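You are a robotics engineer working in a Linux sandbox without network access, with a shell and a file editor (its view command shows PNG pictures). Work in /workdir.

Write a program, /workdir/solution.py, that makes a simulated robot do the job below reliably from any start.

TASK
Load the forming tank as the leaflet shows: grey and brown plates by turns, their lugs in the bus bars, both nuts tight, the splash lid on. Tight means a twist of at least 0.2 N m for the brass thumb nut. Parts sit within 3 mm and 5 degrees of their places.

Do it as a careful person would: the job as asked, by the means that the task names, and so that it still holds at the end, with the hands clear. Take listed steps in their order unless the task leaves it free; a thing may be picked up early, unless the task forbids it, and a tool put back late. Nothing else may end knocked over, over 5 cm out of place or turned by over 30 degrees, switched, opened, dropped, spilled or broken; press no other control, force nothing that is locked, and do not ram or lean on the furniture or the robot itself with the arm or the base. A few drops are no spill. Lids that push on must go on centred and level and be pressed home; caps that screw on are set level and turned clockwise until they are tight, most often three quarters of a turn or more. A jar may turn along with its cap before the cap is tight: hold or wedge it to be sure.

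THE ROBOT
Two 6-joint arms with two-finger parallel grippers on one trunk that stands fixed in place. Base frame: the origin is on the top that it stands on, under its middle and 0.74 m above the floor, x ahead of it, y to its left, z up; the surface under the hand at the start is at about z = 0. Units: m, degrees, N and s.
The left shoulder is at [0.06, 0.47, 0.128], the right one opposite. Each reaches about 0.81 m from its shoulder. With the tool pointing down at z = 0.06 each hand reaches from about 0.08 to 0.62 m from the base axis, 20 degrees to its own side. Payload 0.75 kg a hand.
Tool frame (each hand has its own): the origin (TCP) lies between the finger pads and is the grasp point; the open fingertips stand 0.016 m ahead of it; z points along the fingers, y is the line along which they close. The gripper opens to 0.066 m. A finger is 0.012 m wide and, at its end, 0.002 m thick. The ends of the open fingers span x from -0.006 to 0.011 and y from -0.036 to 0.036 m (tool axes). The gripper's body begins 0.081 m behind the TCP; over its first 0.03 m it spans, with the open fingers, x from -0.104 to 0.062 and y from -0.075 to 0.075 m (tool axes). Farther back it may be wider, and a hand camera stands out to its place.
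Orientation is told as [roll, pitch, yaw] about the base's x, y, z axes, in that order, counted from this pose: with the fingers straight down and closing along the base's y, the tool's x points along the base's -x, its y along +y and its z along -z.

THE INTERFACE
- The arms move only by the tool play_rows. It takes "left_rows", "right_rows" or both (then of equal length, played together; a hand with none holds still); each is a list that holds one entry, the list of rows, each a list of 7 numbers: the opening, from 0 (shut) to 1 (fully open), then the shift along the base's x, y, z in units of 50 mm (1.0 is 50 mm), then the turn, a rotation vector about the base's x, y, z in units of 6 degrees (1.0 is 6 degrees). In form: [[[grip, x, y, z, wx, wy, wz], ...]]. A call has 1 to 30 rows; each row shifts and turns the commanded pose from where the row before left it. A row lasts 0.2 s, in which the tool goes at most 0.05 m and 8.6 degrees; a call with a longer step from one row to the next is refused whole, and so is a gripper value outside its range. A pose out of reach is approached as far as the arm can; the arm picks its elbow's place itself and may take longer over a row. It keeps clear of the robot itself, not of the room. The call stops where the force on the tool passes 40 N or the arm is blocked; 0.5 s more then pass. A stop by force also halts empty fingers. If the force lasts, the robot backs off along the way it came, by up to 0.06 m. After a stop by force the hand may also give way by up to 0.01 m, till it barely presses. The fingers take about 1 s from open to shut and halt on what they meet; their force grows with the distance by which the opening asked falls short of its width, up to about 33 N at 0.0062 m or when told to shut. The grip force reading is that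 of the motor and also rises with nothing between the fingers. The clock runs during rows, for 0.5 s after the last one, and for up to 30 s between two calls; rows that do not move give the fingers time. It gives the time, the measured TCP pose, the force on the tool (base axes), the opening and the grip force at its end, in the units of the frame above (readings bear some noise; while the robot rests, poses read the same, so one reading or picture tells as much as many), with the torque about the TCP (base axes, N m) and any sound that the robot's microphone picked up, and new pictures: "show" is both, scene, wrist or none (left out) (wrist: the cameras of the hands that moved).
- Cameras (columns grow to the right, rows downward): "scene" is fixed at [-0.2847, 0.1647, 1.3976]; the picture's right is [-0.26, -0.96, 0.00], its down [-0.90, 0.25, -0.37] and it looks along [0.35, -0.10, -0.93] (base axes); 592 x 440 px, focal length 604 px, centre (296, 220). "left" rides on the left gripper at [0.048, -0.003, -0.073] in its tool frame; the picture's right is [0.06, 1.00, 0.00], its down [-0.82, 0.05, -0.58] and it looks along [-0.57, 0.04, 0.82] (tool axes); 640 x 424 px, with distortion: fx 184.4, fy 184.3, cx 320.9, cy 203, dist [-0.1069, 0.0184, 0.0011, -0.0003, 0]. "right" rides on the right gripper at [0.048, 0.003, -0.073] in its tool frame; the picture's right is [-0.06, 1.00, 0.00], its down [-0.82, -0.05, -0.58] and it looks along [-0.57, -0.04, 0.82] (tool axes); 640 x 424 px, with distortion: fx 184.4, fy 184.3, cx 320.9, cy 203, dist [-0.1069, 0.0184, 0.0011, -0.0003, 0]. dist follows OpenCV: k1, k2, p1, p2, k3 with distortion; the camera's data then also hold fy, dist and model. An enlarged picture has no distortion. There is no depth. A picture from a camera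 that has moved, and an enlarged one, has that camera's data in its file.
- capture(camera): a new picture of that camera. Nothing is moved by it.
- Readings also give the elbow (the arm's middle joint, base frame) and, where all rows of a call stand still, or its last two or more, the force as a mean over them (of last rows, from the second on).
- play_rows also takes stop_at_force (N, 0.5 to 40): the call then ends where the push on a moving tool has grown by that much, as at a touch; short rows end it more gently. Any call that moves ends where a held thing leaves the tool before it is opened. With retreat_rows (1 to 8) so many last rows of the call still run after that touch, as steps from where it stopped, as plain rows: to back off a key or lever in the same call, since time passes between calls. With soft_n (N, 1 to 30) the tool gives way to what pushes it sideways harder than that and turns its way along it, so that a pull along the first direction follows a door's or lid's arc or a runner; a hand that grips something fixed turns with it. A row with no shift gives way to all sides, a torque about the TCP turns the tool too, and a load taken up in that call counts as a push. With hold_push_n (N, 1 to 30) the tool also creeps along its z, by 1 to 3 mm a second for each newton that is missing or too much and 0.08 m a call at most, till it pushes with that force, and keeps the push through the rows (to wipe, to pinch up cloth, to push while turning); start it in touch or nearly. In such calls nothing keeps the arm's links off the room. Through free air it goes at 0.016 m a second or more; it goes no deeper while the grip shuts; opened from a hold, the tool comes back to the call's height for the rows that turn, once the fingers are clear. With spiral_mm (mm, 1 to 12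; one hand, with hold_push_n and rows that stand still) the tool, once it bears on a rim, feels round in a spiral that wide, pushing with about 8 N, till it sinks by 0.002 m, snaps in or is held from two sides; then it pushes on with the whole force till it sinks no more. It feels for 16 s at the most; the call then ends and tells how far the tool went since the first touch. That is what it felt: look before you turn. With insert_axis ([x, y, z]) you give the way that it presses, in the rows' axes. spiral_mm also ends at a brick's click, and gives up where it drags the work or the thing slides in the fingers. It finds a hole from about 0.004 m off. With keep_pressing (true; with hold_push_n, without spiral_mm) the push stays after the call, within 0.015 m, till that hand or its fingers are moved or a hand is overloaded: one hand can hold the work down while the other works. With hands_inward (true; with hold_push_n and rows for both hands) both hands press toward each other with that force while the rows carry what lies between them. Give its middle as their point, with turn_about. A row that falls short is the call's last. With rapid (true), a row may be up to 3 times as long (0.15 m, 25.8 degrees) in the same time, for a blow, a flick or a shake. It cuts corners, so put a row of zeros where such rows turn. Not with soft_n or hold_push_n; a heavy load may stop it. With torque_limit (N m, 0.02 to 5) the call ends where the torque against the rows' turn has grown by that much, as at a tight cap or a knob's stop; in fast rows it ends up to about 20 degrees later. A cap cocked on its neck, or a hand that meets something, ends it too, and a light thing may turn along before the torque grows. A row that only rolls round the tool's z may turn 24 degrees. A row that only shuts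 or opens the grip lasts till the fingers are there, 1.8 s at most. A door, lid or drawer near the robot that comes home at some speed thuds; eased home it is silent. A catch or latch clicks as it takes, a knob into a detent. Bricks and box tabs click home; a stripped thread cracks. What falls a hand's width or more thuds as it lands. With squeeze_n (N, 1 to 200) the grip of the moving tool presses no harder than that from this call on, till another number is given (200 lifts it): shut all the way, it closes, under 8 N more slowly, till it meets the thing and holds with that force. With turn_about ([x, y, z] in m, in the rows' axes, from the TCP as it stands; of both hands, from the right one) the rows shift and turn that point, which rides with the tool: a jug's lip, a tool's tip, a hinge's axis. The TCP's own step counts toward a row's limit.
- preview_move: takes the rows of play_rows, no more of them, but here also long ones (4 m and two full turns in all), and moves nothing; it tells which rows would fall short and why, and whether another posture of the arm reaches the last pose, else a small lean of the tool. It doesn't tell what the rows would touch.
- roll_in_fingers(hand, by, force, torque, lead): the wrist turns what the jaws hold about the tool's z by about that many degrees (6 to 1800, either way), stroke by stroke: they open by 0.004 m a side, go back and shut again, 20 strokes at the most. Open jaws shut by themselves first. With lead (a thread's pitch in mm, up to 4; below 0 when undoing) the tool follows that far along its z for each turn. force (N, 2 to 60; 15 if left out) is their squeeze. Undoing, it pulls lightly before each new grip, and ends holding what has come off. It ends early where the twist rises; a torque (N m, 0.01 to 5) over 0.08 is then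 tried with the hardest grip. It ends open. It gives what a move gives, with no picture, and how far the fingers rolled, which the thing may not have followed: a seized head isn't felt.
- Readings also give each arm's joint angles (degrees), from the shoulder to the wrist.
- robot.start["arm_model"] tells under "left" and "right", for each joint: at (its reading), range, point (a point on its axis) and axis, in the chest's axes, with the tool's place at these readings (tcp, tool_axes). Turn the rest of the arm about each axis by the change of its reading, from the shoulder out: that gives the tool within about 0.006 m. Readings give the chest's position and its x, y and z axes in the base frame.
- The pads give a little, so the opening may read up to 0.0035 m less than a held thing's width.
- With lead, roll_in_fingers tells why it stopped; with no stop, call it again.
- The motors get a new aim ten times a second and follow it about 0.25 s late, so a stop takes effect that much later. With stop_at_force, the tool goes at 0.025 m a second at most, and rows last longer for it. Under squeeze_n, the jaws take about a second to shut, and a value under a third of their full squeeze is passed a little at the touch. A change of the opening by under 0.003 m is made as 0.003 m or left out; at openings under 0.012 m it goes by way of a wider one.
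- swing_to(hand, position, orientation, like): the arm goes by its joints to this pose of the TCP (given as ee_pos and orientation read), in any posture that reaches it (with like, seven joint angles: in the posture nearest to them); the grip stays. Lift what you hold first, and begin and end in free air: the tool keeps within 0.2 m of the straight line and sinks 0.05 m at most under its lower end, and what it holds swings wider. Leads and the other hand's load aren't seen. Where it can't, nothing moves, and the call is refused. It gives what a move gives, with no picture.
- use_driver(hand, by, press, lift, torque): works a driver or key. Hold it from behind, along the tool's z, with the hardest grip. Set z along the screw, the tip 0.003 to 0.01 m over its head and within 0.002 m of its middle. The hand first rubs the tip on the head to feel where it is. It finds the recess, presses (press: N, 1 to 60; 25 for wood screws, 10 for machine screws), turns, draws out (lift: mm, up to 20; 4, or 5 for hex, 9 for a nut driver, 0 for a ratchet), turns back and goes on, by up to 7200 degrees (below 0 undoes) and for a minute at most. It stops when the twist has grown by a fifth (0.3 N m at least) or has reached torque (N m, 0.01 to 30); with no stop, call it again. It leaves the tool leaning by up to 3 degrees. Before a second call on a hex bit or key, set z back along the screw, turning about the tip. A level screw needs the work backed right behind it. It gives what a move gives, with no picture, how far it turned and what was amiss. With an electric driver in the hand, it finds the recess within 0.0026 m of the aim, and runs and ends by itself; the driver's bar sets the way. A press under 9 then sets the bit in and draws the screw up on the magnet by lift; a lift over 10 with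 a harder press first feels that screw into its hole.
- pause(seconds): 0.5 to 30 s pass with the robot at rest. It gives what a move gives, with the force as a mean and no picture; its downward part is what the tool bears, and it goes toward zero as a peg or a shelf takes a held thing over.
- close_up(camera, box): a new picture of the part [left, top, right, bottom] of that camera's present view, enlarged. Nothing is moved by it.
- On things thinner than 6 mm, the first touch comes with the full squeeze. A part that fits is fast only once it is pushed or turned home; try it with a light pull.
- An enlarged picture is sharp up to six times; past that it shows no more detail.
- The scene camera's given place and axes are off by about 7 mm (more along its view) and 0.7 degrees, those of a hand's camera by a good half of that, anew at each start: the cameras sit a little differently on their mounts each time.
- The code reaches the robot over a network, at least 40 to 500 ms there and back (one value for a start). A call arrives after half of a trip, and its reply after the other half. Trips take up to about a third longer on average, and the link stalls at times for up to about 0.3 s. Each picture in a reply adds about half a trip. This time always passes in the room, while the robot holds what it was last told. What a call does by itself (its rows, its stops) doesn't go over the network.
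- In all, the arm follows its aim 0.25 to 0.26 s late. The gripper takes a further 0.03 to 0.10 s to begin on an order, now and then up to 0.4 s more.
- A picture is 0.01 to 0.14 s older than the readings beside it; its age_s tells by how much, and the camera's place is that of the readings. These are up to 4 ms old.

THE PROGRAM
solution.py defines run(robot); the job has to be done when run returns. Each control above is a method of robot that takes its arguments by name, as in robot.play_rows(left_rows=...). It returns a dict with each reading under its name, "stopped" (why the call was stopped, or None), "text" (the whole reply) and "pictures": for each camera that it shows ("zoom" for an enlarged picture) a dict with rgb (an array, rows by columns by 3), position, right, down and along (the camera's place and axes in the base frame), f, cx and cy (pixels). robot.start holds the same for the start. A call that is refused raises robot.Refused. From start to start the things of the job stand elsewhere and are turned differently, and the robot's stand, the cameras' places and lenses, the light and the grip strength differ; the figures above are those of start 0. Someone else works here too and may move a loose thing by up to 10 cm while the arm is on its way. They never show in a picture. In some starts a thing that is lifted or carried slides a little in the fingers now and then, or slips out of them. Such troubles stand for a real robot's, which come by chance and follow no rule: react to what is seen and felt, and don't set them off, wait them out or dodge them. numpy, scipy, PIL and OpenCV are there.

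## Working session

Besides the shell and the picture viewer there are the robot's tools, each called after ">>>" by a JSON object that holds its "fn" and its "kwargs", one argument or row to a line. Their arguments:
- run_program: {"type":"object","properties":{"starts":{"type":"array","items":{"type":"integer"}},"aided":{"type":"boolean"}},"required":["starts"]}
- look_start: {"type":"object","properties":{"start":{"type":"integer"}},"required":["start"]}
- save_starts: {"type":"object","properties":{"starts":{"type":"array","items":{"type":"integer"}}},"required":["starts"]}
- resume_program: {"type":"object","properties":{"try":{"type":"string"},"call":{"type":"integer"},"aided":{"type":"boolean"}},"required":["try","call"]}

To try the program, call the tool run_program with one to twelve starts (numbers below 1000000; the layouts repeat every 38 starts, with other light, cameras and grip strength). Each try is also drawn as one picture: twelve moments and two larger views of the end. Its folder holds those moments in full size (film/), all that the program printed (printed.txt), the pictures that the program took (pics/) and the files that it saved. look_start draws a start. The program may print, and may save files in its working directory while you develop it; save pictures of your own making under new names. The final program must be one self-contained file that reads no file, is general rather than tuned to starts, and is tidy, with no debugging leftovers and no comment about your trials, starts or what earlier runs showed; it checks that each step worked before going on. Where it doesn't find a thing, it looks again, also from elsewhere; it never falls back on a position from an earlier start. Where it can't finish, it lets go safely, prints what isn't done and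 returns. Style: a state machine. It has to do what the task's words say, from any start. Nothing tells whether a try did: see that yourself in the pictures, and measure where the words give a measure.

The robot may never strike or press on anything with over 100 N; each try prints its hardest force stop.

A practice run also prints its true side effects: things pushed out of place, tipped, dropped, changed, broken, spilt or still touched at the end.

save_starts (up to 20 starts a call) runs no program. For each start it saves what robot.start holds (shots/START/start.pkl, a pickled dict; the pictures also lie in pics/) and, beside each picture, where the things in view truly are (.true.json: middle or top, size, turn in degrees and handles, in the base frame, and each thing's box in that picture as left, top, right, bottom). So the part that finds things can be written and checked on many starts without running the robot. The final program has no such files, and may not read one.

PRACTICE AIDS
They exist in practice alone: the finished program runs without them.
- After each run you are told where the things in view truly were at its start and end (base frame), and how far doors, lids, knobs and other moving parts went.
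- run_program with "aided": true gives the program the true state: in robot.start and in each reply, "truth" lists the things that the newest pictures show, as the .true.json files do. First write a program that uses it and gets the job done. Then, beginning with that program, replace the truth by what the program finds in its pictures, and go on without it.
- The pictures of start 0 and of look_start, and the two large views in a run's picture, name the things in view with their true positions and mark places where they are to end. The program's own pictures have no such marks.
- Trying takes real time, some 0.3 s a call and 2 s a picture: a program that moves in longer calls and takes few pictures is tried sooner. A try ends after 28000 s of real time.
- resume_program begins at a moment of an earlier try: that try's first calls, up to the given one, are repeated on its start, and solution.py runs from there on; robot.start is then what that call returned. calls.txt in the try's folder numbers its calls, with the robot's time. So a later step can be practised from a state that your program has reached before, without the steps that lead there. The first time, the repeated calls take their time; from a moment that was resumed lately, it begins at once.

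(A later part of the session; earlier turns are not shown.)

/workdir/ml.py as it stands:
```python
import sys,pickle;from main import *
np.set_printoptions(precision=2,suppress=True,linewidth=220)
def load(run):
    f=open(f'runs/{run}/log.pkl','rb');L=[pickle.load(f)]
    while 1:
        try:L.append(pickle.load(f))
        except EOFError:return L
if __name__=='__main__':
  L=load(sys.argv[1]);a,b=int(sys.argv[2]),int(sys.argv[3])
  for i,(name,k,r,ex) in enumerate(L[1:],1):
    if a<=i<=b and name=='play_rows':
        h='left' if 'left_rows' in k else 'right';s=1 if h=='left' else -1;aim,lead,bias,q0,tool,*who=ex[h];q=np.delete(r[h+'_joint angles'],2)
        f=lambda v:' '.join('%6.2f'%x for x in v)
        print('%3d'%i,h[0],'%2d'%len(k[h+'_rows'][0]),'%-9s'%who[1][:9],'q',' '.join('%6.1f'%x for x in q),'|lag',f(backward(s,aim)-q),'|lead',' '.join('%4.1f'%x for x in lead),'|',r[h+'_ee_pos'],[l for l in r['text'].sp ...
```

>>> {"fn": "run_program", "kwargs": {
  "starts": [0,2,3,4,5,7,9,10,11,13,16,21],
  "aided": true
}}

```text
start 0: the program ran to its end; ended at 882 s after 649 calls; force stops 0; side effects: none; picture: runs/017_start0/film.png
truly, at the start (base frame, m): small negative plate middle [0.305, 0.356, 0.058], turned -90.0 degrees; small negative plate middle [0.305, 0.325, 0.058], turned 90.0 degrees; small negative plate middle [0.305, 0.288, 0.058], turned -90.0 degrees; small negative plate middle [0.305, 0.254, 0.058], turned 90.0 degrees; small negative plate middle [0.305, 0.223, 0.058], turned -90.0 degrees; small positive plate middle [0.305, -0.171, 0.058], turned -90.0 degrees; small positive plate middle [0.305, -0.202, 0.058], turned 90.0 degrees; small positive plate middle [0.305, -0.239, 0.058], turned -90.0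 degrees; small positive plate middle [0.305, -0.273, 0.058], turned 90.0 degrees; red bus bar middle [0.141, -0.272, 0.008], turned 86.0 degrees; blue bus bar middle [0.059, 0.242, 0.008], turned 88.0 degrees; splash lid middle [0.175, 0.064, 0.02], turned -103.0 degrees; brass thumb nut middle [0.322, -0.344, 0.008], turned 21.0 degrees; brass thumb nut middle [0.381, -0.378, 0.008], turned 169.0 degrees; tank leaflet middle [0.504, 0.09, 0.133], turned -100.0 degrees
truly, at the end (base frame, m): small negative plate middle [0.31, -0.034, 0.06], turned -90.0 degrees; small negative plate middle [0.311, 0.094, 0.06], turned -90.0 degrees; small negative plate middle [0.31, -0.003, 0.06], turned -90.0 degrees; small negative plate middle [0.311, 0.061, 0.06], turned -90.0 degrees; small negative plate middle [0.309, 0.029, 0.06], turned -90.0 degrees; small positive plate middle [0.309, 0.014, 0.06], turned 90.0 degrees; small positive plate middle [0.309, 0.046, 0.06], turned 90.0 degrees; small positive plate middle [0.31, -0.018, 0.06], turned 90.0 degrees; small positive plate middle [0.311, 0.078, 0.06], turned 90.0 degrees; red bus bar middle [0.284, 0.029, 0.111], turned 90.0 degrees; blue bus bar middle [0.338, 0.029, 0.111], turned 90.0 degrees; splash lid middle [0.31, 0.029, 0.112], turned -90.0 degrees; brass thumb nut middle [0.337, 0.121, 0.126], turned 35.0 degrees; brass thumb nut middle [0.283, -0.061, 0.126], turned -115.0 degrees; tank leaflet middle [0.504, 0.09, 0.133], turned -100.0 degrees
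[374 486s] Trouble: the red bar has not gone home
real 1336 s, in calls 1185 s, cpu 109 s, calls 649, cal [311.86  28.69   0.37  -1.06   0.14  -0.43   1.37   1.47  -2.3    2.08   0.51  -0.65  -5.29  -0.17   2.39]

start 2: the program ran to its end; ended at 771 s after 549 calls; force stops 0; side effects: none; picture: runs/017_start2/film.png
truly, at the start (base frame, m): small negative plate middle [0.255, 0.306, 0.058], turned -90.0 degrees; small negative plate middle [0.255, 0.275, 0.058], turned 90.0 degrees; small negative plate middle [0.255, 0.238, 0.058], turned -90.0 degrees; small negative plate middle [0.255, 0.204, 0.058], turned 90.0 degrees; small negative plate middle [0.255, 0.173, 0.058], turned -90.0 degrees; small positive plate middle [0.255, -0.221, 0.058], turned -90.0 degrees; small positive plate middle [0.255, -0.252, 0.058], turned 90.0 degrees; small positive plate middle [0.255, -0.289, 0.058], turned -90.0 degrees; small positive plate middle [0.255, -0.323, 0.058], turned 90.0 degrees; red bus bar middle [0.152, -0.306, 0.008], turned -105.0 degrees; blue bus bar middle [0.082, 0.225, 0.008], turned 32.0 degrees; splash lid middle [0.135, 0.041, 0.02], turned -88.0 degrees; brass thumb nut middle [0.354, -0.4, 0.008], turned 47.0 degrees; brass thumb nut middle [0.291, -0.388, 0.008], turned 4.0 degrees; tank leaflet middle [0.474, -0.081, 0.133], turned -86.0 degrees
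truly, at the end (base frame, m): small negative plate middle [0.26, -0.021, 0.06], turned -90.0 degrees; small negative plate middle [0.261, 0.043, 0.06], turned -90.0 degrees; small negative plate middle [0.261, -0.053, 0.06], turned -90.0 degrees; small negative plate middle [0.261, 0.011, 0.06], turned -90.0 degrees; small negative plate middle [0.26, -0.084, 0.06], turned -90.0 degrees; small positive plate middle [0.26, -0.004, 0.06], turned 90.0 degrees; small positive plate middle [0.261, -0.036, 0.06], turned 90.0 degrees; small positive plate middle [0.259, -0.069, 0.06], turned 90.0 degrees; small positive plate middle [0.26, 0.028, 0.06], turned 90.0 degrees; red bus bar middle [0.233, -0.021, 0.111], turned -90.0 degrees; blue bus bar middle [0.287, -0.02, 0.111], turned 90.0 degrees; splash lid middle [0.26, -0.019, 0.112], turned -90.0 degrees; brass thumb nut middle [0.287, 0.071, 0.126], turned 108.0 degrees; brass thumb nut middle [0.233, -0.111, 0.126], turned 72.0 degrees; tank leaflet middle [0.474, -0.081, 0.133], turned -86.0 degrees
real 1163 s, in calls 1026 s, cpu 91 s, calls 549, cal [260.73 -19.94  -0.32  -0.17  -0.26  -0.11  -0.51   0.1    1.28  -1.49  -0.35   0.06   2.77   0.98   4.36]

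start 3: the program ran to its end; ended at 857 s after 598 calls; force stops 0; side effects: none; picture: runs/017_start3/film.png
truly, at the start (base frame, m): small negative plate middle [0.305, 0.356, 0.058], turned -90.0 degrees; small negative plate middle [0.305, 0.325, 0.058], turned 90.0 degrees; small negative plate middle [0.305, 0.288, 0.058], turned -90.0 degrees; small negative plate middle [0.305, 0.254, 0.058], turned 90.0 degrees; small negative plate middle [0.305, 0.223, 0.058], turned -90.0 degrees; small positive plate middle [0.305, -0.171, 0.058], turned -90.0 degrees; small positive plate middle [0.305, -0.202, 0.058], turned 90.0 degrees; small positive plate middle [0.305, -0.239, 0.058], turned -90.0 degrees; small positive plate middle [0.305, -0.273, 0.058], turned 90.0 degrees; red bus bar middle [0.147, -0.204, 0.008], turned -84.0 degrees; blue bus bar middle [0.066, 0.246, 0.008], turned 45.0 degrees; splash lid middle [0.192, 0.096, 0.02], turned -92.0 degrees; brass thumb nut middle [0.297, -0.423, 0.008], turned 133.0 degrees; brass thumb nut middle [0.496, -0.247, 0.008], turned -158.0 degrees; tank leaflet middle [0.595, 0.048, 0.133], turned -98.0 degrees
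truly, at the end (base frame, m): small negative plate middle [0.311, 0.029, 0.06], turned -90.0 degrees; small negative plate middle [0.311, 0.094, 0.06], turned -90.0 degrees; small negative plate middle [0.311, -0.034, 0.06], turned -90.0 degrees; small negative plate middle [0.311, 0.061, 0.06], turned -90.0 degrees; small negative plate middle [0.311, -0.003, 0.06], turned -90.0 degrees; small positive plate middle [0.31, 0.013, 0.06], turned 90.0 degrees; small positive plate middle [0.31, 0.046, 0.06], turned 90.0 degrees; small positive plate middle [0.311, -0.018, 0.06], turned 90.0 degrees; small positive plate middle [0.311, 0.077, 0.06], turned 90.0 degrees; red bus bar middle [0.283, 0.03, 0.111], turned -90.0 degrees; blue bus bar middle [0.337, 0.03, 0.111], turned 90.0 degrees; splash lid middle [0.311, 0.03, 0.112], turned -90.0 degrees; brass thumb nut middle [0.283, -0.061, 0.126], turned -161.0 degrees; brass thumb nut middle [0.337, 0.121, 0.126], turned -128.0 degrees; tank leaflet middle [0.604, 0.049, 0.133], turned -96.0 degrees
[331 461s] MOVED [ 21.7   4.4  -0.7   0.2   0.1 153.4]
[333 464s] MOVED [ 59.8  11.1   0.6   0.3   0.1 150.1]
real 1235 s, in calls 1100 s, cpu 96 s, calls 598, cal [315.43  28.08  -0.08  -0.76  -0.13  -0.38   2.15  -0.99   2.14   0.14   0.22  -0.74  -1.68  -0.05  -3.31]

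start 4: the program ran to its end; ended at 980 s after 553 calls; force stops 0; side effects: none; picture: runs/017_start4/film.png
truly, at the start (base frame, m): small negative plate middle [0.255, 0.307, 0.058], turned -90.0 degrees; small negative plate middle [0.255, 0.275, 0.058], turned 90.0 degrees; small negative plate middle [0.255, 0.239, 0.058], turned -90.0 degrees; small negative plate middle [0.255, 0.205, 0.058], turned 90.0 degrees; small negative plate middle [0.255, 0.173, 0.058], turned -90.0 degrees; small positive plate middle [0.255, -0.22, 0.058], turned -90.0 degrees; small positive plate middle [0.255, -0.252, 0.058], turned 90.0 degrees; small positive plate middle [0.255, -0.288, 0.058], turned -90.0 degrees; small positive plate middle [0.255, -0.322, 0.058], turned 90.0 degrees; red bus bar middle [0.022, -0.196, 0.008], turned -128.0 degrees; blue bus bar middle [0.049, 0.162, 0.008], turned -80.0 degrees; splash lid middle [0.145, -0.021, 0.02], turned -101.0 degrees; brass thumb nut middle [0.206, -0.393, 0.008], turned -76.0 degrees; brass thumb nut middle [0.318, -0.463, 0.008], turned 19.0 degrees; tank leaflet middle [0.508, 0.105, 0.133], turned -95.0 degrees
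truly, at the end (base frame, m): small negative plate middle [0.259, -0.021, 0.06], turned -90.0 degrees; small negative plate middle [0.26, 0.044, 0.06], turned -90.0 degrees; small negative plate middle [0.261, -0.052, 0.06], turned -90.0 degrees; small negative plate middle [0.26, 0.011, 0.06], turned -90.0 degrees; small negative plate middle [0.261, -0.084, 0.06], turned -90.0 degrees; small positive plate middle [0.26, -0.003, 0.06], turned 90.0 degrees; small positive plate middle [0.26, -0.036, 0.06], turned 90.0 degrees; small positive plate middle [0.259, -0.068, 0.06], turned 90.0 degrees; small positive plate middle [0.261, 0.028, 0.06], turned 90.0 degrees; red bus bar middle [0.233, -0.02, 0.111], turned -90.0 degrees; blue bus bar middle [0.288, -0.02, 0.111], turned -90.0 degrees; splash lid middle [0.261, -0.019, 0.112], turned -90.0 degrees; brass thumb nut middle [0.233, -0.111, 0.126], turned -1.0 degrees; brass thumb nut middle [0.287, 0.071, 0.126], turned 90.0 degrees; tank leaflet middle [0.508, 0.105, 0.133], turned -95.0 degrees
[54 99s] SLID 0.67 0.77 [-0.1 -2.5 -0.7 -0.5 -0.2 -0.1]
[306 528s] SLID 0.6 0.64 [-0.  -0.2 -2.2  0.  -1.5 -0.5]
[438 763s] Trouble: the fingers do not get down to the brass nut
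[441 768s] MOVED [ 80.3 -53.9   1.5   0.    0.  165. ]
real 1282 s, in calls 1142 s, cpu 93 s, calls 553, cal [268.   -13.53   0.62   0.31  -0.     0.05  -3.67  -0.18  -0.45  -0.48  -0.15  -0.35   3.55  -3.09  -1.01]

start 5: the program ran to its end; ended at 214 s after 150 calls; force stops 0; side effects: none; picture: runs/017_start5/film.png
truly, at the start (base frame, m): small negative plate middle [0.305, 0.306, 0.058], turned -90.0 degrees; small negative plate middle [0.305, 0.275, 0.058], turned 90.0 degrees; small negative plate middle [0.305, 0.238, 0.058], turned -90.0 degrees; small negative plate middle [0.305, 0.204, 0.058], turned 90.0 degrees; small negative plate middle [0.305, 0.173, 0.058], turned -90.0 degrees; small positive plate middle [0.305, -0.221, 0.058], turned -90.0 degrees; small positive plate middle [0.305, -0.252, 0.058], turned 90.0 degrees; small positive plate middle [0.305, -0.289, 0.058], turned -90.0 degrees; small positive plate middle [0.305, -0.323, 0.058], turned 90.0 degrees; red bus bar middle [0.095, -0.251, 0.008], turned 116.0 degrees; blue bus bar middle [0.102, 0.132, 0.008], turned 85.0 degrees; splash lid middle [0.162, 0.01, 0.02], turned 93.0 degrees; brass thumb nut middle [0.22, -0.475, 0.008], turned 72.0 degrees; brass thumb nut middle [0.214, -0.357, 0.008], turned -175.0 degrees; tank leaflet middle [0.516, -0.017, 0.133], turned -100.0 degrees
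truly, at the end (base frame, m): small negative plate middle [0.31, -0.02, 0.06], turned -90.0 degrees; small negative plate middle [0.311, 0.011, 0.06], turned -90.0 degrees; small negative plate middle [0.311, -0.053, 0.06], turned -90.0 degrees; small negative plate middle [0.305, 0.205, 0.058], turned 90.0 degrees; small negative plate middle [0.309, -0.084, 0.06], turned -90.0 degrees; small positive plate middle [0.305, -0.221, 0.058], turned -90.0 degrees; small positive plate middle [0.305, -0.252, 0.058], turned 90.0 degrees; small positive plate middle [0.305, -0.289, 0.058], turned -90.0 degrees; small positive plate middle [0.305, -0.323, 0.058], turned 90.0 degrees; red bus bar middle [0.095, -0.251, 0.008], turned 116.0 degrees; blue bus bar middle [0.102, 0.132, 0.008], turned 85.0 degrees; splash lid middle [0.162, 0.01, 0.02], turned 93.0 degrees; brass thumb nut middle [0.22, -0.475, 0.008], turned 72.0 degrees; brass thumb nut middle [0.214, -0.357, 0.008], turned -175.0 degrees; tank leaflet middle [0.516, -0.017, 0.133], turned -100.0 degrees
  STOPPED 76 play_rows stopped in row 4 (left hand): the held thing left the tool; the commanded pose is now the measured one
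[76 112s] Trouble: the grey plate does not come up
Traceback (most recent call last):
  File "/workdir/dev.py", line 77, in run
    (body or G['Job'].run)(job)
    ~~~~~~~~~~~~~~~~~~~~~~^^^^^
  File "solution.py", line 1231, in run
    state = state()
  File "solution.py", line 1073, in search
    if self.spot(colour, self.look(arm), arm):
       ~~~~~~~~~^^^^^^^^^^^^^^^^^^^^^^^^^^^^^
  File "solution.py", line 837, in spot
    for T, length, width, bare in Plan(view, arm.table, part.top * MM).blobs(colour):
                                                        ^^^^^^^^
AttributeError: 'Plate' object has no attribute 'top'
real 374 s, in calls 294 s, cpu 38 s, calls 150, cal [310.82 -21.51  -0.25   0.22  -0.45   0.2    0.7   -1.52   2.16   0.28   0.86  -1.18  -1.98   2.1    2.63]

start 7: the program ran to its end; ended at 343 s after 222 calls; force stops 1, the hardest at 40 N; side effects: ft pos is still touched; picture: runs/017_start7/film.png
truly, at the start (base frame, m): small negative plate middle [0.305, 0.356, 0.058], turned -90.0 degrees; small negative plate middle [0.305, 0.325, 0.058], turned 90.0 degrees; small negative plate middle [0.305, 0.288, 0.058], turned -90.0 degrees; small negative plate middle [0.305, 0.254, 0.058], turned 90.0 degrees; small negative plate middle [0.305, 0.223, 0.058], turned -90.0 degrees; small positive plate middle [0.305, -0.171, 0.058], turned -90.0 degrees; small positive plate middle [0.305, -0.202, 0.058], turned 90.0 degrees; small positive plate middle [0.305, -0.239, 0.058], turned -90.0 degrees; small positive plate middle [0.305, -0.273, 0.058], turned 90.0 degrees; red bus bar middle [0.124, -0.222, 0.008], turned 45.0 degrees; blue bus bar middle [0.062, 0.254, 0.008], turned 149.0 degrees; splash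 lid middle [0.162, 0.05, 0.02], turned -60.0 degrees; brass thumb nut middle [0.32, -0.346, 0.008], turned -143.0 degrees; brass thumb nut middle [0.304, -0.411, 0.008], turned -69.0 degrees; tank leaflet middle [0.558, -0.069, 0.133], turned -101.0 degrees
truly, at the end (base frame, m): small negative plate middle [0.309, -0.034, 0.06], turned -90.0 degrees; small negative plate middle [0.311, 0.093, 0.06], turned -90.0 degrees; small negative plate middle [0.31, -0.003, 0.06], turned -90.0 degrees; small negative plate middle [0.311, 0.061, 0.06], turned -90.0 degrees; small negative plate middle [0.311, 0.029, 0.06], turned -90.0 degrees; small positive plate middle [0.305, -0.171, 0.058], turned -90.0 degrees; small positive plate middle [0.305, -0.202, 0.058], turned 90.0 degrees; small positive plate middle [0.311, -0.044, 0.134], turned 90.0 degrees; small positive plate middle [0.31, -0.018, 0.06], turned 90.0 degrees; red bus bar middle [0.124, -0.222, 0.008], turned 45.0 degrees; blue bus bar middle [0.062, 0.254, 0.008], turned 149.0 degrees; splash lid middle [0.162, 0.05, 0.02], turned -60.0 degrees; brass thumb nut middle [0.32, -0.346, 0.008], turned -143.0 degrees; brass thumb nut middle [0.304, -0.411, 0.008], turned -69.0 degrees; tank leaflet middle [0.558, -0.069, 0.133], turned -101.0 degrees
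  STOPPED 170 play_rows stopped in row 6 (left hand): the held thing left the tool; the commanded pose is now the measured one
[170 260s] Trouble: the brown plate does not come up
[190 297s] SLID 0.27 0.61 [ -1.8   0.3   3.    0.9 -15.5  -0.8]
  STOPPED 207 play_rows stopped in row 11 (right hand): the force on the tool passed its limit at 40 N (the readings are from after the stop); the commanded pose is now the m
[217 334s] Trouble: the fingers do not get down to the brown plate
[222 343s] Trouble: the fingers do not get down to the brown plate
real 539 s, in calls 437 s, cpu 57 s, calls 222, cal [316.2   31.97  -0.06  -1.1   -0.37   0.28   1.47  -1.05   2.79  -1.75  -0.25  -0.26   4.89  -0.83  -3.02]

start 9: the program ran to its end; ended at 313 s after 220 calls; force stops 1, the hardest at 41 N; side effects: ft pos is still touched; ft pos is still touched; picture: runs/017_start9/film.png
truly, at the start (base frame, m): small negative plate middle [0.305, 0.356, 0.058], turned -90.0 degrees; small negative plate middle [0.305, 0.325, 0.058], turned 90.0 degrees; small negative plate middle [0.305, 0.288, 0.058], turned -90.0 degrees; small negative plate middle [0.305, 0.254, 0.058], turned 90.0 degrees; small negative plate middle [0.305, 0.223, 0.058], turned -90.0 degrees; small positive plate middle [0.305, -0.171, 0.058], turned -90.0 degrees; small positive plate middle [0.305, -0.202, 0.058], turned 90.0 degrees; small positive plate middle [0.305, -0.239, 0.058], turned -90.0 degrees; small positive plate middle [0.305, -0.273, 0.058], turned 90.0 degrees; red bus bar middle [0.123, -0.169, 0.008], turned 122.0 degrees; blue bus bar middle [0.091, 0.221, 0.008], turned -122.0 degrees; splash lid middle [0.219, 0.119, 0.02], turned -94.0 degrees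; brass thumb nut middle [0.289, -0.345, 0.008], turned 38.0 degrees; brass thumb nut middle [0.45, -0.361, 0.008], turned -103.0 degrees; tank leaflet middle [0.544, -0.032, 0.133], turned -85.0 degrees
truly, at the end (base frame, m): small negative plate middle [0.31, -0.034, 0.06], turned -90.0 degrees; small negative plate middle [0.31, 0.094, 0.06], turned -90.0 degrees; small negative plate middle [0.31, -0.002, 0.06], turned -90.0 degrees; small negative plate middle [0.311, 0.061, 0.06], turned -90.0 degrees; small negative plate middle [0.311, 0.029, 0.06], turned -90.0 degrees; small positive plate middle [0.305, -0.171, 0.058], turned -90.0 degrees; small positive plate middle [0.305, -0.202, 0.058], turned 90.0 degrees; small positive plate middle [0.311, -0.042, 0.135], turned 90.0 degrees; small positive plate middle [0.31, -0.018, 0.06], turned 90.0 degrees; red bus bar middle [0.123, -0.169, 0.008], turned 122.0 degrees; blue bus bar middle [0.091, 0.221, 0.008], turned -122.0 degrees; splash lid middle [0.219, 0.119, 0.02], turned -94.0 degrees; brass thumb nut middle [0.289, -0.345, 0.008], turned 38.0 degrees; brass thumb nut middle [0.45, -0.361, 0.008], turned -103.0 degrees; tank leaflet middle [0.544, -0.032, 0.133], turned -85.0 degrees
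  STOPPED 159 play_rows stopped in row 6 (left hand): the held thing left the tool; the commanded pose is now the measured one
[159 228s] Trouble: the brown plate does not come up
[180 267s] SLID 0.3 0.58 [ -0.9   0.2   0.8   0.8 -15.6  -0.5]
  STOPPED 204 play_rows stopped in row 10 (right hand): the force on the tool passed its limit at 41 N (the readings are from after the stop); the commanded pose is now the m
[215 306s] Trouble: the fingers do not get down to the brown plate
[220 313s] Trouble: the fingers do not get down to the brown plate
real 509 s, in calls 413 s, cpu 57 s, calls 220, cal [311.07  28.39  -0.27   0.2   -0.72   0.79   0.69  -1.77   1.34   0.32   0.88  -1.54  -2.02   2.11   3.54]

start 10: the program ran to its end; ended at 824 s after 577 calls; force stops 0; side effects: none; picture: runs/017_start10/film.png
truly, at the start (base frame, m): small negative plate middle [0.205, 0.357, 0.058], turned -90.0 degrees; small negative plate middle [0.205, 0.325, 0.058], turned 90.0 degrees; small negative plate middle [0.205, 0.289, 0.058], turned -90.0 degrees; small negative plate middle [0.205, 0.255, 0.058], turned 90.0 degrees; small negative plate middle [0.205, 0.223, 0.058], turned -90.0 degrees; small positive plate middle [0.205, -0.17, 0.058], turned -90.0 degrees; small positive plate middle [0.205, -0.202, 0.058], turned 90.0 degrees; small positive plate middle [0.205, -0.238, 0.058], turned -90.0 degrees; small positive plate middle [0.205, -0.272, 0.058], turned 90.0 degrees; red bus bar middle [0.05, -0.216, 0.008], turned -58.0 degrees; blue bus bar middle [0.007, 0.254, 0.008], turned -47.0 degrees; splash lid middle [0.108, -0.011, 0.02], turned -81.0 degrees; brass thumb nut middle [0.257, -0.344, 0.008], turned -59.0 degrees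; brass thumb nut middle [0.307, -0.339, 0.008], turned 19.0 degrees; tank leaflet middle [0.421, -0.047, 0.133], turned -104.0 degrees
truly, at the end (base frame, m): small negative plate middle [0.209, 0.03, 0.06], turned -90.0 degrees; small negative plate middle [0.21, 0.094, 0.06], turned -90.0 degrees; small negative plate middle [0.211, -0.003, 0.06], turned -90.0 degrees; small negative plate middle [0.209, 0.061, 0.06], turned -90.0 degrees; small negative plate middle [0.209, -0.034, 0.06], turned -90.0 degrees; small positive plate middle [0.21, 0.014, 0.06], turned 90.0 degrees; small positive plate middle [0.21, 0.046, 0.06], turned 90.0 degrees; small positive plate middle [0.209, -0.018, 0.06], turned 90.0 degrees; small positive plate middle [0.209, 0.077, 0.06], turned 90.0 degrees; red bus bar middle [0.183, 0.03, 0.111], turned -90.0 degrees; blue bus bar middle [0.237, 0.03, 0.111], turned -90.0 degrees; splash lid middle [0.211, 0.029, 0.112], turned -90.0 degrees; brass thumb nut middle [0.183, -0.061, 0.126], turned -117.0 degrees; brass thumb nut middle [0.237, 0.121, 0.126], turned 18.0 degrees; tank leaflet middle [0.421, -0.047, 0.133], turned -104.0 degrees
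real 1154 s, in calls 1029 s, cpu 86 s, calls 577, cal [211.65  30.73  -0.05  -0.07   0.23  -0.21  -0.18   0.13  -0.98  -1.37  -0.37  -0.21   2.84   0.27   0.85]

start 11: the program ran to its end; ended at 801 s after 538 calls; force stops 0; side effects: none; picture: runs/017_start11/film.png
truly, at the start (base frame, m): small negative plate middle [0.305, 0.356, 0.058], turned -90.0 degrees; small negative plate middle [0.305, 0.325, 0.058], turned 90.0 degrees; small negative plate middle [0.305, 0.288, 0.058], turned -90.0 degrees; small negative plate middle [0.305, 0.254, 0.058], turned 90.0 degrees; small negative plate middle [0.305, 0.223, 0.058], turned -90.0 degrees; small positive plate middle [0.305, -0.171, 0.058], turned -90.0 degrees; small positive plate middle [0.305, -0.202, 0.058], turned 90.0 degrees; small positive plate middle [0.305, -0.239, 0.058], turned -90.0 degrees; small positive plate middle [0.305, -0.273, 0.058], turned 90.0 degrees; red bus bar middle [0.135, -0.191, 0.008], turned -115.0 degrees; blue bus bar middle [0.178, 0.245, 0.008], turned -74.0 degrees; splash lid middle [0.194, 0.047, 0.02], turned -89.0 degrees; brass thumb nut middle [0.364, -0.406, 0.008], turned -22.0 degrees; brass thumb nut middle [0.369, -0.356, 0.008], turned -20.0 degrees; tank leaflet middle [0.616, 0.114, 0.133], turned -91.0 degrees
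truly, at the end (base frame, m): small negative plate middle [0.311, -0.034, 0.06], turned -90.0 degrees; small negative plate middle [0.31, 0.094, 0.06], turned -90.0 degrees; small negative plate middle [0.311, -0.002, 0.06], turned -90.0 degrees; small negative plate middle [0.309, 0.062, 0.06], turned -90.0 degrees; small negative plate middle [0.31, 0.03, 0.06], turned -90.0 degrees; small positive plate middle [0.31, 0.014, 0.06], turned 90.0 degrees; small positive plate middle [0.311, 0.046, 0.06], turned 90.0 degrees; small positive plate middle [0.31, -0.018, 0.06], turned 90.0 degrees; small positive plate middle [0.311, 0.078, 0.06], turned 91.0 degrees; red bus bar middle [0.282, 0.03, 0.111], turned -90.0 degrees; blue bus bar middle [0.338, 0.03, 0.111], turned -90.0 degrees; splash lid middle [0.31, 0.029, 0.112], turned -90.0 degrees; brass thumb nut middle [0.283, -0.061, 0.126], turned 64.0 degrees; brass thumb nut middle [0.337, 0.121, 0.126], turned 19.0 degrees; tank leaflet middle [0.616, 0.114, 0.133], turned -91.0 degrees
[180 270s] SLID 0.6 0.66 [-1.7 -0.1  1.  -0.3  0.4  0.4]
real 1117 s, in calls 989 s, cpu 87 s, calls 538, cal [310.71  29.    -0.02  -0.68  -0.49   0.39   1.96  -0.64  -2.75  -0.52  -0.1   -0.18   0.39   0.7   -1.41]

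start 13: the program ran to its end; ended at 990 s after 516 calls; force stops 0; side effects: none; picture: runs/017_start13/film.png
truly, at the start (base frame, m): small negative plate middle [0.255, 0.356, 0.058], turned -90.0 degrees; small negative plate middle [0.255, 0.325, 0.058], turned 90.0 degrees; small negative plate middle [0.255, 0.288, 0.058], turned -90.0 degrees; small negative plate middle [0.255, 0.254, 0.058], turned 90.0 degrees; small negative plate middle [0.255, 0.223, 0.058], turned -90.0 degrees; small positive plate middle [0.255, -0.171, 0.058], turned -90.0 degrees; small positive plate middle [0.255, -0.202, 0.058], turned 90.0 degrees; small positive plate middle [0.255, -0.239, 0.058], turned -90.0 degrees; small positive plate middle [0.255, -0.273, 0.058], turned 90.0 degrees; red bus bar middle [0.071, -0.233, 0.008], turned -85.0 degrees; blue bus bar middle [0.089, 0.255, 0.008], turned 111.0 degrees; splash lid middle [0.111, 0.044, 0.02], turned -103.0 degrees; brass thumb nut middle [0.2, -0.328, 0.008], turned 180.0 degrees; brass thumb nut middle [0.251, -0.373, 0.008], turned 129.0 degrees; tank leaflet middle [0.506, 0.152, 0.133], turned -83.0 degrees
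truly, at the end (base frame, m): small negative plate middle [0.26, 0.029, 0.06], turned -90.0 degrees; small negative plate middle [0.261, 0.093, 0.06], turned -90.0 degrees; small negative plate middle [0.26, -0.002, 0.06], turned -90.0 degrees; small negative plate middle [0.261, 0.062, 0.06], turned -90.0 degrees; small negative plate middle [0.26, -0.034, 0.06], turned -91.0 degrees; small positive plate middle [0.259, 0.014, 0.06], turned 90.0 degrees; small positive plate middle [0.259, 0.046, 0.06], turned 90.0 degrees; small positive plate middle [0.26, -0.018, 0.06], turned 90.0 degrees; small positive plate middle [0.261, 0.077, 0.06], turned 90.0 degrees; red bus bar middle [0.233, 0.029, 0.111], turned -90.0 degrees; blue bus bar middle [0.287, 0.03, 0.111], turned 90.0 degrees; splash lid middle [0.261, 0.028, 0.112], turned -90.0 degrees; brass thumb nut middle [0.233, -0.061, 0.126], turned 134.0 degrees; brass thumb nut middle [0.287, 0.121, 0.126], turned 108.0 degrees; tank leaflet middle [0.506, 0.152, 0.133], turned -83.0 degrees
[278 526s] Trouble: the red bar is gone from where it lay
real 1225 s, in calls 1100 s, cpu 90 s, calls 516, cal [262.19  28.22  -0.41   0.98   0.88  -0.76  -2.86  -0.16   2.26   1.07   1.21  -0.94  -4.67   1.38   1.7 ]

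start 16: the program ran to its end; ended at 500 s after 326 calls; force stops 3, the hardest at 40 N; side effects: ft bar blue is still touched; ft bar blue does not stay where it was left; picture: runs/017_start16/film.png
truly, at the start (base frame, m): small negative plate middle [0.305, 0.256, 0.058], turned -90.0 degrees; small negative plate middle [0.305, 0.225, 0.058], turned 90.0 degrees; small negative plate middle [0.305, 0.188, 0.058], turned -90.0 degrees; small negative plate middle [0.305, 0.154, 0.058], turned 90.0 degrees; small negative plate middle [0.305, 0.123, 0.058], turned -90.0 degrees; small positive plate middle [0.305, -0.271, 0.058], turned -90.0 degrees; small positive plate middle [0.305, -0.302, 0.058], turned 90.0 degrees; small positive plate middle [0.305, -0.339, 0.058], turned -90.0 degrees; small positive plate middle [0.305, -0.373, 0.058], turned 90.0 degrees; red bus bar middle [0.087, -0.193, 0.008], turned -59.0 degrees; blue bus bar middle [0.151, 0.174, 0.008], turned 68.0 degrees; splash lid middle [0.194, -0.027, 0.02], turned -98.0 degrees; brass thumb nut middle [0.275, -0.528, 0.008], turned 37.0 degrees; brass thumb nut middle [0.393, -0.452, 0.008], turned 138.0 degrees
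truly, at the end (base frame, m): small negative plate middle [0.311, -0.006, 0.06], turned -90.0 degrees; small negative plate middle [0.31, -0.039, 0.06], turned -90.0 degrees; small negative plate middle [0.311, -0.102, 0.06], turned -90.0 degrees; small negative plate middle [0.309, -0.134, 0.06], turned -90.0 degrees; small negative plate middle [0.31, -0.071, 0.06], turned -90.0 degrees; small positive plate middle [0.311, -0.086, 0.06], turned 90.0 degrees; small positive plate middle [0.309, -0.054, 0.06], turned 90.0 degrees; small positive plate middle [0.31, -0.118, 0.06], turned 90.0 degrees; small positive plate middle [0.31, -0.022, 0.06], turned 90.0 degrees; red bus bar middle [0.087, -0.193, 0.008], turned -59.0 degrees; blue bus bar middle [0.146, 0.116, 0.099], turned 67.0 degrees; splash lid middle [0.194, -0.027, 0.02], turned -98.0 degrees; brass thumb nut middle [0.275, -0.528, 0.008], turned 37.0 degrees; brass thumb nut middle [0.393, -0.452, 0.008], turned 138.0 degrees; tank leaflet middle [0.605, -0.001, 0.133], turned -94.0 degrees
  STOPPED 324 play_rows stopped in row 6 (right hand): the force on the tool passed its limit at 40 N (the readings are from after the stop); the commanded pose is now the me
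[324 496s] Trouble: the right arm was stopped on its way
  STOPPED 325 play_rows stopped in row 6 (right hand): the force on the tool passed its limit at 40 N (the readings are from after the stop); the commanded pose is now the me
[325 498s] Trouble: the right arm was stopped on its way
  STOPPED 326 play_rows stopped in row 4 (right hand): the force on the tool passed its limit at 40 N (the readings are from after the stop); the commanded pose is now the me
[326 500s] Trouble: the right arm was stopped on its way
real 800 s, in calls 664 s, cpu 90 s, calls 326, cal [314.88 -72.97   0.18  -3.34  -1.38   0.84   8.14  -1.24   0.46  -0.1    0.12  -0.28  -0.99  -0.53   2.27]

start 21: the program ran to its end; ended at 885 s after 574 calls; force stops 2, the hardest at 40 N; side effects: none; picture: runs/017_start21/film.png
truly, at the start (base frame, m): small negative plate middle [0.305, 0.357, 0.058], turned -90.0 degrees; small negative plate middle [0.305, 0.325, 0.058], turned 90.0 degrees; small negative plate middle [0.305, 0.289, 0.058], turned -90.0 degrees; small negative plate middle [0.305, 0.255, 0.058], turned 90.0 degrees; small negative plate middle [0.305, 0.223, 0.058], turned -90.0 degrees; small positive plate middle [0.305, -0.17, 0.058], turned -90.0 degrees; small positive plate middle [0.305, -0.202, 0.058], turned 90.0 degrees; small positive plate middle [0.305, -0.238, 0.058], turned -90.0 degrees; small positive plate middle [0.305, -0.272, 0.058], turned 90.0 degrees; red bus bar middle [0.145, -0.103, 0.008], turned -86.0 degrees; blue bus bar middle [0.05, 0.228, 0.008], turned 67.0 degrees; splash lid middle [0.216, -0.034, 0.02], turned -82.0 degrees; brass thumb nut middle [0.219, -0.304, 0.008], turned -103.0 degrees; brass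 thumb nut middle [0.444, -0.431, 0.008], turned 39.0 degrees; tank leaflet middle [0.54, 0.08, 0.133], turned -94.0 degrees
truly, at the end (base frame, m): small negative plate middle [0.311, -0.034, 0.06], turned -90.0 degrees; small negative plate middle [0.311, 0.094, 0.06], turned -90.0 degrees; small negative plate middle [0.31, -0.002, 0.06], turned -90.0 degrees; small negative plate middle [0.309, 0.062, 0.06], turned -90.0 degrees; small negative plate middle [0.311, 0.03, 0.06], turned -90.0 degrees; small positive plate middle [0.31, 0.014, 0.06], turned 90.0 degrees; small positive plate middle [0.31, 0.046, 0.06], turned 90.0 degrees; small positive plate middle [0.311, -0.018, 0.06], turned 90.0 degrees; small positive plate middle [0.309, 0.078, 0.06], turned 90.0 degrees; red bus bar middle [0.282, 0.029, 0.111], turned -90.0 degrees; blue bus bar middle [0.337, 0.031, 0.111], turned 90.0 degrees; splash lid middle [0.311, 0.029, 0.112], turned -90.0 degrees; brass thumb nut middle [0.283, -0.061, 0.126], turned -94.0 degrees; brass thumb nut middle [0.337, 0.121, 0.126], turned 78.0 degrees; tank leaflet middle [0.54, 0.08, 0.133], turned -94.0 degrees
[295 444s] MOVED [  0.6 -22.4  -0.5   0.2  -0.    0.5]
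  STOPPED 304 play_rows stopped in row 7 (left hand): the force on the tool passed its limit at 40 N (the readings are from after the stop); the commanded pose is now the mea
[304 458s] Trouble: the left arm was stopped on its way
  STOPPED 305 play_rows stopped in row 8 (left hand): the force on the tool passed its limit at 40 N (the readings are from after the stop); the commanded pose is now the mea
[305 461s] Trouble: the left arm was stopped on its way
real 1221 s, in calls 1085 s, cpu 90 s, calls 574, cal [306.59  30.98  -0.25  -0.06   0.12  -0.21  -0.63   1.39  -2.58  -1.65  -0.54   0.15   2.95   1.88  -0.05]
```

```bash
cd /workdir && cat > tl.py <<'E'
import sys,numpy as np
from ml import load
L=load(sys.argv[1]);a,b=int(sys.argv[2]),int(sys.argv[3]);key=sys.argv[4] if len(sys.argv)>4 else None
for i,(name,k,r,ex) in enumerate(L[1:],1):
    if a<=i<=b:
        h='left' if 'left_rows' in k or k.get('camera')=='left' else 'right'
        print(i,name[:5],h[0],len(k.get(h+'_rows',[[]])[0]),ex[h][5:],'t',r.get('t'),r.get(h+'_ee_pos'),r.get(h+'_orientation'),'F',r.get(h+'_wrist_force'),'w',r.get(h+'_grip_width'),r.get(h+'_grip_force'),[l for l in r['text'].split('\n') if 'sound' in l or 'heard' in l or 'reach' in l],[(t['centre'],t['yaw'],t.get('tilt')) for t in r.get('truth') or [] if key and key in t['name'] and abs(t['centre'][2]-.059)>.002] if name!='play_rows' else '')
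E
python3 tl.py 017_start5 70 78 negative | cut -c1-260; python3 tl.py 017_start7 163 172 positive| cut -c1-260; python3 tl.py 017_start9 153 161 positive| cut -c1-260; grep -A8 "MOVE left brown" runs/017_start{7,9,0}/log.txt | cut -c1-150 | grep -E "MOVE|grip|miss"
```

```text
70 close l 0 ('look', 'fetch') t None None None F None w None None [] []
71 play_ l 4 ('go', 'settle') t 106.0 [0.311, 0.2088, 0.1102] [-0.8, -36.8, 178.4] F [0.7, -0.4, 2.7] w 0.0144 0.0 [] 
72 play_ l 2 ('go', 'settle') t 107.0 [0.3089, 0.2083, 0.1093] [-1.0, -37.0, 178.3] F [3.2, -0.8, 0.4] w 0.0144 0.1 [] 
73 play_ l 3 ('go', 'fetch') t 108.2 [0.3088, 0.2062, 0.092] [-1.1, -36.7, 178.6] F [1.1, -0.6, 2.5] w 0.0144 0.0 [] 
74 play_ l 2 ('go', 'settle') t 109.2 [0.3082, 0.2068, 0.0891] [-1.1, -36.6, 178.5] F [0.3, -0.9, 2.4] w 0.0144 0.0 [] 
75 play_ l 2 ('grip', 'fetch') t 110.4 [0.3088, 0.208, 0.0884] [-1.2, -36.7, 178.7] F [-0.2, 1.9, 6.5] w 0.0016 33.2 [] 
76 play_ l 4 ('go', 'carry') t 112.2 [0.3094, 0.2085, 0.1306] [-1.6, -36.9, 178.9] F [3.0, -3.1, 0.9] w 0.0 24.0 [] 
77 play_ l 2 ('grip', 'recover') t 113.4 [0.3093, 0.2086, 0.1306] [-1.6, -36.9, 178.9] F [1.9, -1.9, 0.6] w 0.0079 0.1 [] 
78 play_ l 4 ('go', 'travel') t 114.8 [0.3118, 0.2064, 0.1435] [-0.6, -35.7, 178.3] F [-0.7, -0.7, 2.2] w 0.0079 0.0 [] 
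163 play_ r 16 ('go', 'travel') t 248.5 [0.3193, -0.2645, 0.1988] [-2.6, 4.8, 89.2] F [5.1, 3.7, 1.9] w 0.0656 0.1 [] 
164 play_ l 16 ('go', 'travel') t 252.4 [0.3136, -0.0176, 0.1403] [1.3, -0.1, -3.7] F [5.5, -12.3, 2.1] w 0.0091 0.0 [] 
165 close l 0 ('look', 'fetch') t None None None F None w None None [] []
166 play_ l 4 ('go', 'settle') t 254.5 [0.3149, -0.0146, 0.1136] [1.2, -1.0, -3.8] F [7.4, -14.8, 0.9] w 0.0091 0.1 [] 
167 play_ l 3 ('go', 'fetch') t 255.8 [0.3149, -0.0141, 0.095] [1.5, -1.4, -3.8] F [1.0, -2.2, 2.6] w 0.0091 0.0 [] 
168 play_ l 2 ('go', 'settle') t 256.9 [0.3147, -0.0163, 0.093] [1.2, -1.3, -4.1] F [0.0, 1.8, 0.7] w 0.0091 0.1 [] 
169 play_ l 2 ('grip', 'fetch') t 258.1 [0.3145, -0.0161, 0.093] [1.4, -1.2, -4.2] F [-5.6, 10.6, 0.0] w 0.0016 33.3 [] 
170 play_ l 9 ('go', 'carry') t 260.5 [0.3147, -0.0173, 0.1606] [1.7, -0.9, -4.0] F [5.6, -9.9, 2.4] w 0.0 24.9 [] 
171 play_ l 2 ('grip', 'recover') t 261.8 [0.3144, -0.0173, 0.1669] [1.4, -1.1, -4.0] F [-6.2, 11.3, -3.2] w 0.008 0.1 [] 
172 play_ l 2 ('go', 'travel') t 263.0 [0.3122, -0.0128, 0.1879] [0.2, -1.8, -3.9] F [6.3, -11.6, 1.0] w 0.008 0.1 [] 
153 play_ r 15 ('go', 'travel') t 218.5 [0.3062, -0.2583, 0.196] [-0.4, -2.1, 92.5] F [4.7, 2.7, 1.9] w 0.0658 0.0 [] 
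154 play_ l 15 ('go', 'travel') t 222.1 [0.3168, -0.0164, 0.138] [1.3, 0.1, -1.1] F [9.0, -17.2, 3.2] w 0.0101 0.1 [] 
155 close l 0 ('look', 'fetch') t None None None F None w None None [] []
156 play_ l 4 ('go', 'settle') t 223.9 [0.3177, -0.014, 0.1132] [1.5, -0.3, -1.4] F [7.9, -14.7, 0.9] w 0.0101 0.1 [] 
157 play_ l 3 ('go', 'fetch') t 225.1 [0.3171, -0.0137, 0.0928] [1.5, -0.2, -1.7] F [2.8, -6.6, 2.7] w 0.0101 0.0 [] 
158 play_ l 2 ('grip', 'fetch') t 226.2 [0.3162, -0.0137, 0.093] [1.7, 0.1, -1.9] F [-4.2, 9.4, 0.4] w 0.0016 33.1 [] 
159 play_ l 9 ('go', 'carry') t 228.5 [0.3139, -0.0121, 0.1668] [1.8, 0.2, -1.9] F [4.4, -9.5, 3.9] w 0.0 25.0 [] 
160 play_ l 2 ('grip', 'recover') t 230.8 [0.3142, -0.0125, 0.1615] [2.0, 0.2, -1.9] F [4.6, -8.0, 3.5] w 0.008 0.0 [] 
161 play_ l 4 ('go', 'travel') t 232.2 [0.313, -0.01, 0.188] [0.6, -0.5, -1.9] F [0.2, -0.1, -3.2] w 0.008 0.0 [] 
runs/017_start7/log.txt:[162 243s] MOVE left brown plate -> brown plate in slot 2 5.0 [0. 0. 0.] 0
runs/017_start7/log.txt-[169 258s] grip 0.0016 [ 1.1 -0.2  1.  -0.1 -0.2 -0.2]
runs/017_start7/log.txt-[172 263s] MOVE right brown plate -> brown plate in slot 8 4.5 [0. 0. 0.] 0
runs/017_start7/log.txt-[179 281s] grip 0.0016 [ 1.   1.4  0.7  0.3 -0.1  0.1]
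runs/017_start7/log.txt-[184 291s] miss [ 2.5  0.4 15.4  2.  -1.  -0.9]
runs/017_start7/log.txt-[190 297s] miss [-29.   -2.3  -8.   -3.4  17.    0.7]
runs/017_start7/log.txt-[196 304s] miss [-11.6  -1.3  -1.6  -0.8  10.    1.2]
runs/017_start7/log.txt:[212 322s] MOVE left brown plate -> brown plate in slot 2 5.0 [0. 0. 0.] 0
runs/017_start7/log.txt:[218 336s] MOVE left brown plate -> brown plate in slot 2 11.0 [0. 0. 0.] 0
runs/017_start9/log.txt:[152 213s] MOVE left brown plate -> brown plate in slot 2 5.0 [0. 0. 0.] 0
runs/017_start9/log.txt-[158 226s] grip 0.0016 [-1.   0.6  0.9  0.1  0.1 -0.2]
runs/017_start9/log.txt-[161 232s] MOVE right brown plate -> brown plate in slot 8 2.9 [0. 0. 0.] 0
runs/017_start9/log.txt-[169 252s] grip 0.0016 [-0.   1.2 -0.8  0.2  0.1 -0.1]
runs/017_start9/log.txt-[174 261s] miss [ 1.4 -1.4 14.6  1.5  0.  -0.5]
runs/017_start9/log.txt-[180 267s] miss [-23.1  -2.4 -10.4  -2.8  17.    0.3]
runs/017_start9/log.txt-[186 273s] miss [-2.4 -1.4 -1.5 -1.   1.8  0.8]
runs/017_start9/log.txt:[209 293s] MOVE left brown plate -> brown plate in slot 2 5.0 [0. 0. 0.] 0
runs/017_start9/log.txt:[216 308s] MOVE left brown plate -> brown plate in slot 2 5.0 [0. 0. 0.] 0
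runs/017_start0/log.txt:[152 221s] MOVE left brown plate -> brown plate in slot 2 5.1 [0. 0. 0.] 0
runs/017_start0/log.txt-[159 235s] grip 0.0015 [-1.1 -0.2 -1.8 -0.1  0.   0.2]
runs/017_start0/log.txt-[163 240s] miss [-2.2  2.4  2.4  1.6 -0.  -0. ]
runs/017_start0/log.txt-[166 242s] miss [-0.8 -0.4  0.1 -0.1 -0.3 -0.2]
runs/017_start0/log.txt-[175 253s] MOVE right brown plate -> brown plate in slot 4 14.6 [  0. -28.   0.] 0
```

```bash
cd /workdir && tail -8 runs/017_start16/log.txt | cut -c1-150; python3 tl.py 017_start16 315 326 bar| cut -c1-220;  awk -F'[][ ]+' '$2>=290 && $2<=335' runs/017_start21/log.txt | cut -c1-150; python3 tl.py 017_start21 294 307 | cut -c1-220; python3 pl.py l 16 21; ls runs/017_start16/film
```

```text
[310 474s] entered [ -1.1   0.5 -11.9   0.3   0.2  -0.2] -11.7
[311 478s] lower 9 [-0.4 -0.2  1.7  0.1  0.2  0.1] [ 0.4 -0.6  2.2]
[316 482s] CHECK [0.82 0.7 ] [-0.  -1.  -0.2 -0.3 -0.  -0.3]
[316 482s] MOVE right blue bar -> blue bar 4.0 [ 90. -20.   0.] 0
[322 493s] grip 0.0159 [ 1.7  0.   0.   0.1 -0.3 -0.3]
[324 496s] Trouble: the right arm was stopped on its way
[325 498s] Trouble: the right arm was stopped on its way
[326 500s] Trouble: the right arm was stopped on its way
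315 close l 0 ('look', 'survey') t None None None F None w None None [] [([0.087, -0.193, 0.008], -59.0, 0), ([0.151, 0.174, 0.008], 68.0, 0)]
316 close r 0 ('look', 'survey') t None None None F None w None None [] [([0.087, -0.193, 0.008], -59.0, 0), ([0.151, 0.174, 0.008], 68.0, 0)]
317 play_ r 17 ('go', 'travel') t 487.1 [0.1471, 0.1632, 0.0683] [-0.3, -18.7, 70.8] F [2.3, 16.8, -0.7] w 0.04 0.0 [] 
318 captu r 0 ('look', 'fetch') t None None None F None w None None [] [([0.087, -0.193, 0.008], -59.0, 0), ([0.151, 0.174, 0.008], 68.0, 0)]
319 play_ r 5 ('go', 'settle') t 489.3 [0.1502, 0.1651, 0.0396] [-0.2, -19.0, 70.4] F [0.0, -1.8, 2.4] w 0.04 0.1 [] 
320 play_ r 3 ('go', 'fetch') t 490.5 [0.1523, 0.1649, 0.0185] [-0.1, -19.1, 70.4] F [-0.1, 0.9, 1.4] w 0.04 0.0 [] 
321 play_ r 2 ('go', 'settle') t 491.6 [0.152, 0.1643, 0.0162] [-0.2, -19.1, 70.2] F [-0.1, 6.0, 8.4] w 0.0402 0.1 [] 
322 play_ r 2 ('grip', 'fetch') t 493.0 [0.1534, 0.1645, 0.016] [-0.5, -19.3, 70.1] F [-0.7, -6.2, 4.2] w 0.0159 26.9 [] 
323 play_ r 5 ('go', 'carry') t 494.7 [0.152, 0.1612, 0.0513] [-0.7, -17.4, 70.3] F [1.0, 8.3, -9.0] w 0.0159 27.2 [] 
324 play_ r 30 ('go', 'travel') t 496.5 [0.1493, 0.1369, 0.0922] [-2.3, -11.2, 70.7] F [-1.8, -11.6, -6.1] w 0.0159 27.3 [] 
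325 play_ r 30 ('go', 'travel') t 498.2 [0.147, 0.1204, 0.1203] [-3.0, -7.9, 70.9] F [-0.7, 0.4, -2.2] w 0.0159 26.7 [] 
326 play_ r 29 ('go', 'travel') t 499.5 [0.146, 0.1109, 0.1086] [-3.7, -4.6, 71.0] F [0.1, 1.8, -2.4] w 0.0159 26.6 [] 
[293 439s] CHECK [0.79 0.69] [-0.1  0.2  0.1 -0.2 -0.3 -0.1]
[293 439s] MOVE left red bar -> red bar 0.0 [-90.   0.   0.] 0
[295 444s] MOVED [  0.6 -22.4  -0.5   0.2  -0.    0.5]
[295 444s] MOVE left red bar -> red bar 2.0 [-90. -10.  -0.] 0
[302 455s] grip 0.0157 [ 0.6  0.4 -1.8  0.2 -0.   0. ]
[304 458s] Trouble: the left arm was stopped on its way
[305 461s] Trouble: the left arm was stopped on its way
[308 466s] miss [-3.  -2.7 24.6 -4.4 -0.2 -0.7]
[314 473s] miss [-0.9  1.  -2.7 -0.1  0.2 -0.2]
[318 476s] miss [ 0.5  0.4 -0.6  0.2  0.1  0.2]
[319 479s] lower 119 [-0.8 -0.1  0.7  0.1 -0.3 -0.1] [ 0.   1.6 -2.4]
[321 479s] entered [ -0.6  -0.5 -10.7   0.2  -0.3  -0.1] -10.3
[326 485s] CHECK [0.84 0.71] [-0.4 -0.3 -0.   0.1  0.3  0.1]
[326 485s] MOVE right brass nut -> nut on the blue bar 17.3 [ 60. -33.  -0.] 180
294 play_ l 11 ('go', 'travel') t 443.5 [0.1382, -0.083, 0.0639] [-0.9, -1.2, -84.5] F [0.4, -5.0, 2.2] w 0.0399 0.0 [] 
295 captu l 0 ('look', 'fetch') t None None None F None w None None [] []
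296 play_ l 13 ('go', 'travel') t 447.5 [0.1395, -0.1059, 0.0701] [-1.2, -10.8, -83.7] F [-0.5, 0.2, 2.1] w 0.0399 0.0 [] 
297 captu l 0 ('look', 'fetch') t None None None F None w None None [] []
298 play_ l 4 ('go', 'settle') t 449.6 [0.141, -0.1083, 0.0466] [-1.1, -11.3, -83.8] F [-0.2, -1.8, 3.7] w 0.0399 0.0 [] 
299 play_ l 2 ('go', 'settle') t 450.8 [0.1421, -0.1064, 0.0409] [-1.2, -11.2, -83.8] F [1.5, -14.1, -1.6] w 0.0399 0.1 [] 
300 play_ l 3 ('go', 'fetch') t 452.1 [0.1417, -0.106, 0.0253] [-1.1, -11.5, -83.3] F [0.1, -0.5, 2.0] w 0.0399 0.1 [] 
301 play_ l 2 ('go', 'settle') t 453.2 [0.1415, -0.1053, 0.0202] [-1.1, -11.1, -83.5] F [0.0, 2.5, 1.9] w 0.0399 0.0 [] 
302 play_ l 2 ('grip', 'fetch') t 454.7 [0.1415, -0.1055, 0.02] [-1.0, -11.1, -83.7] F [0.7, 3.4, 5.5] w 0.0157 33.3 [] 
303 play_ l 5 ('go', 'carry') t 456.4 [0.1405, -0.1042, 0.056] [-1.2, -9.6, -84.1] F [0.4, -4.8, -9.6] w 0.0157 33.2 [] 
304 play_ l 24 ('go', 'travel') t 458.4 [0.1499, -0.0693, 0.09] [-2.0, -1.3, -85.1] F [-2.7, 5.4, -6.0] w 0.0157 32.7 [] 
305 play_ l 26 ('go', 'travel') t 460.7 [0.1615, -0.0558, 0.1305] [-2.8, 4.0, -85.6] F [-1.4, 5.7, -6.1] w 0.0157 33.0 [] 
306 play_ l 24 ('go', 'travel') t 466.3 [0.2769, 0.0262, 0.1792] [-0.2, -13.0, -88.0] F [0.6, -1.5, -1.7] w 0.0157 32.6 [] 
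307 close l 0 ('look', 'watch') t None None None F None w None None [] []
16 [310. -70.] r>blue t19 c4 h0/0 e85 | r>red t0 c0 h0/0 e75 | r>brass t14 c7 h0/0 e57 | r>brass t0 c0 h0/0 e96 | r>green t9 c2 h0/0 e77 1s
21 [310.  30.] l>blue t0 c0 h0/0 e51 | l>red t9 c2 h0/0 e74 | r>brass t33 c16 h0/0 e48 | r>brass t0 c0 h0/0 e72 | l>green t9 c6 h0/0 e64 1s
00_0s.png
01_36s.png
02_64s.png
03_88s.png
04_112s.png
05_146s.png
06_183s.png
07_231s.png
08_287s.png
09_337s.png
10_418s.png
11_500s.png
```

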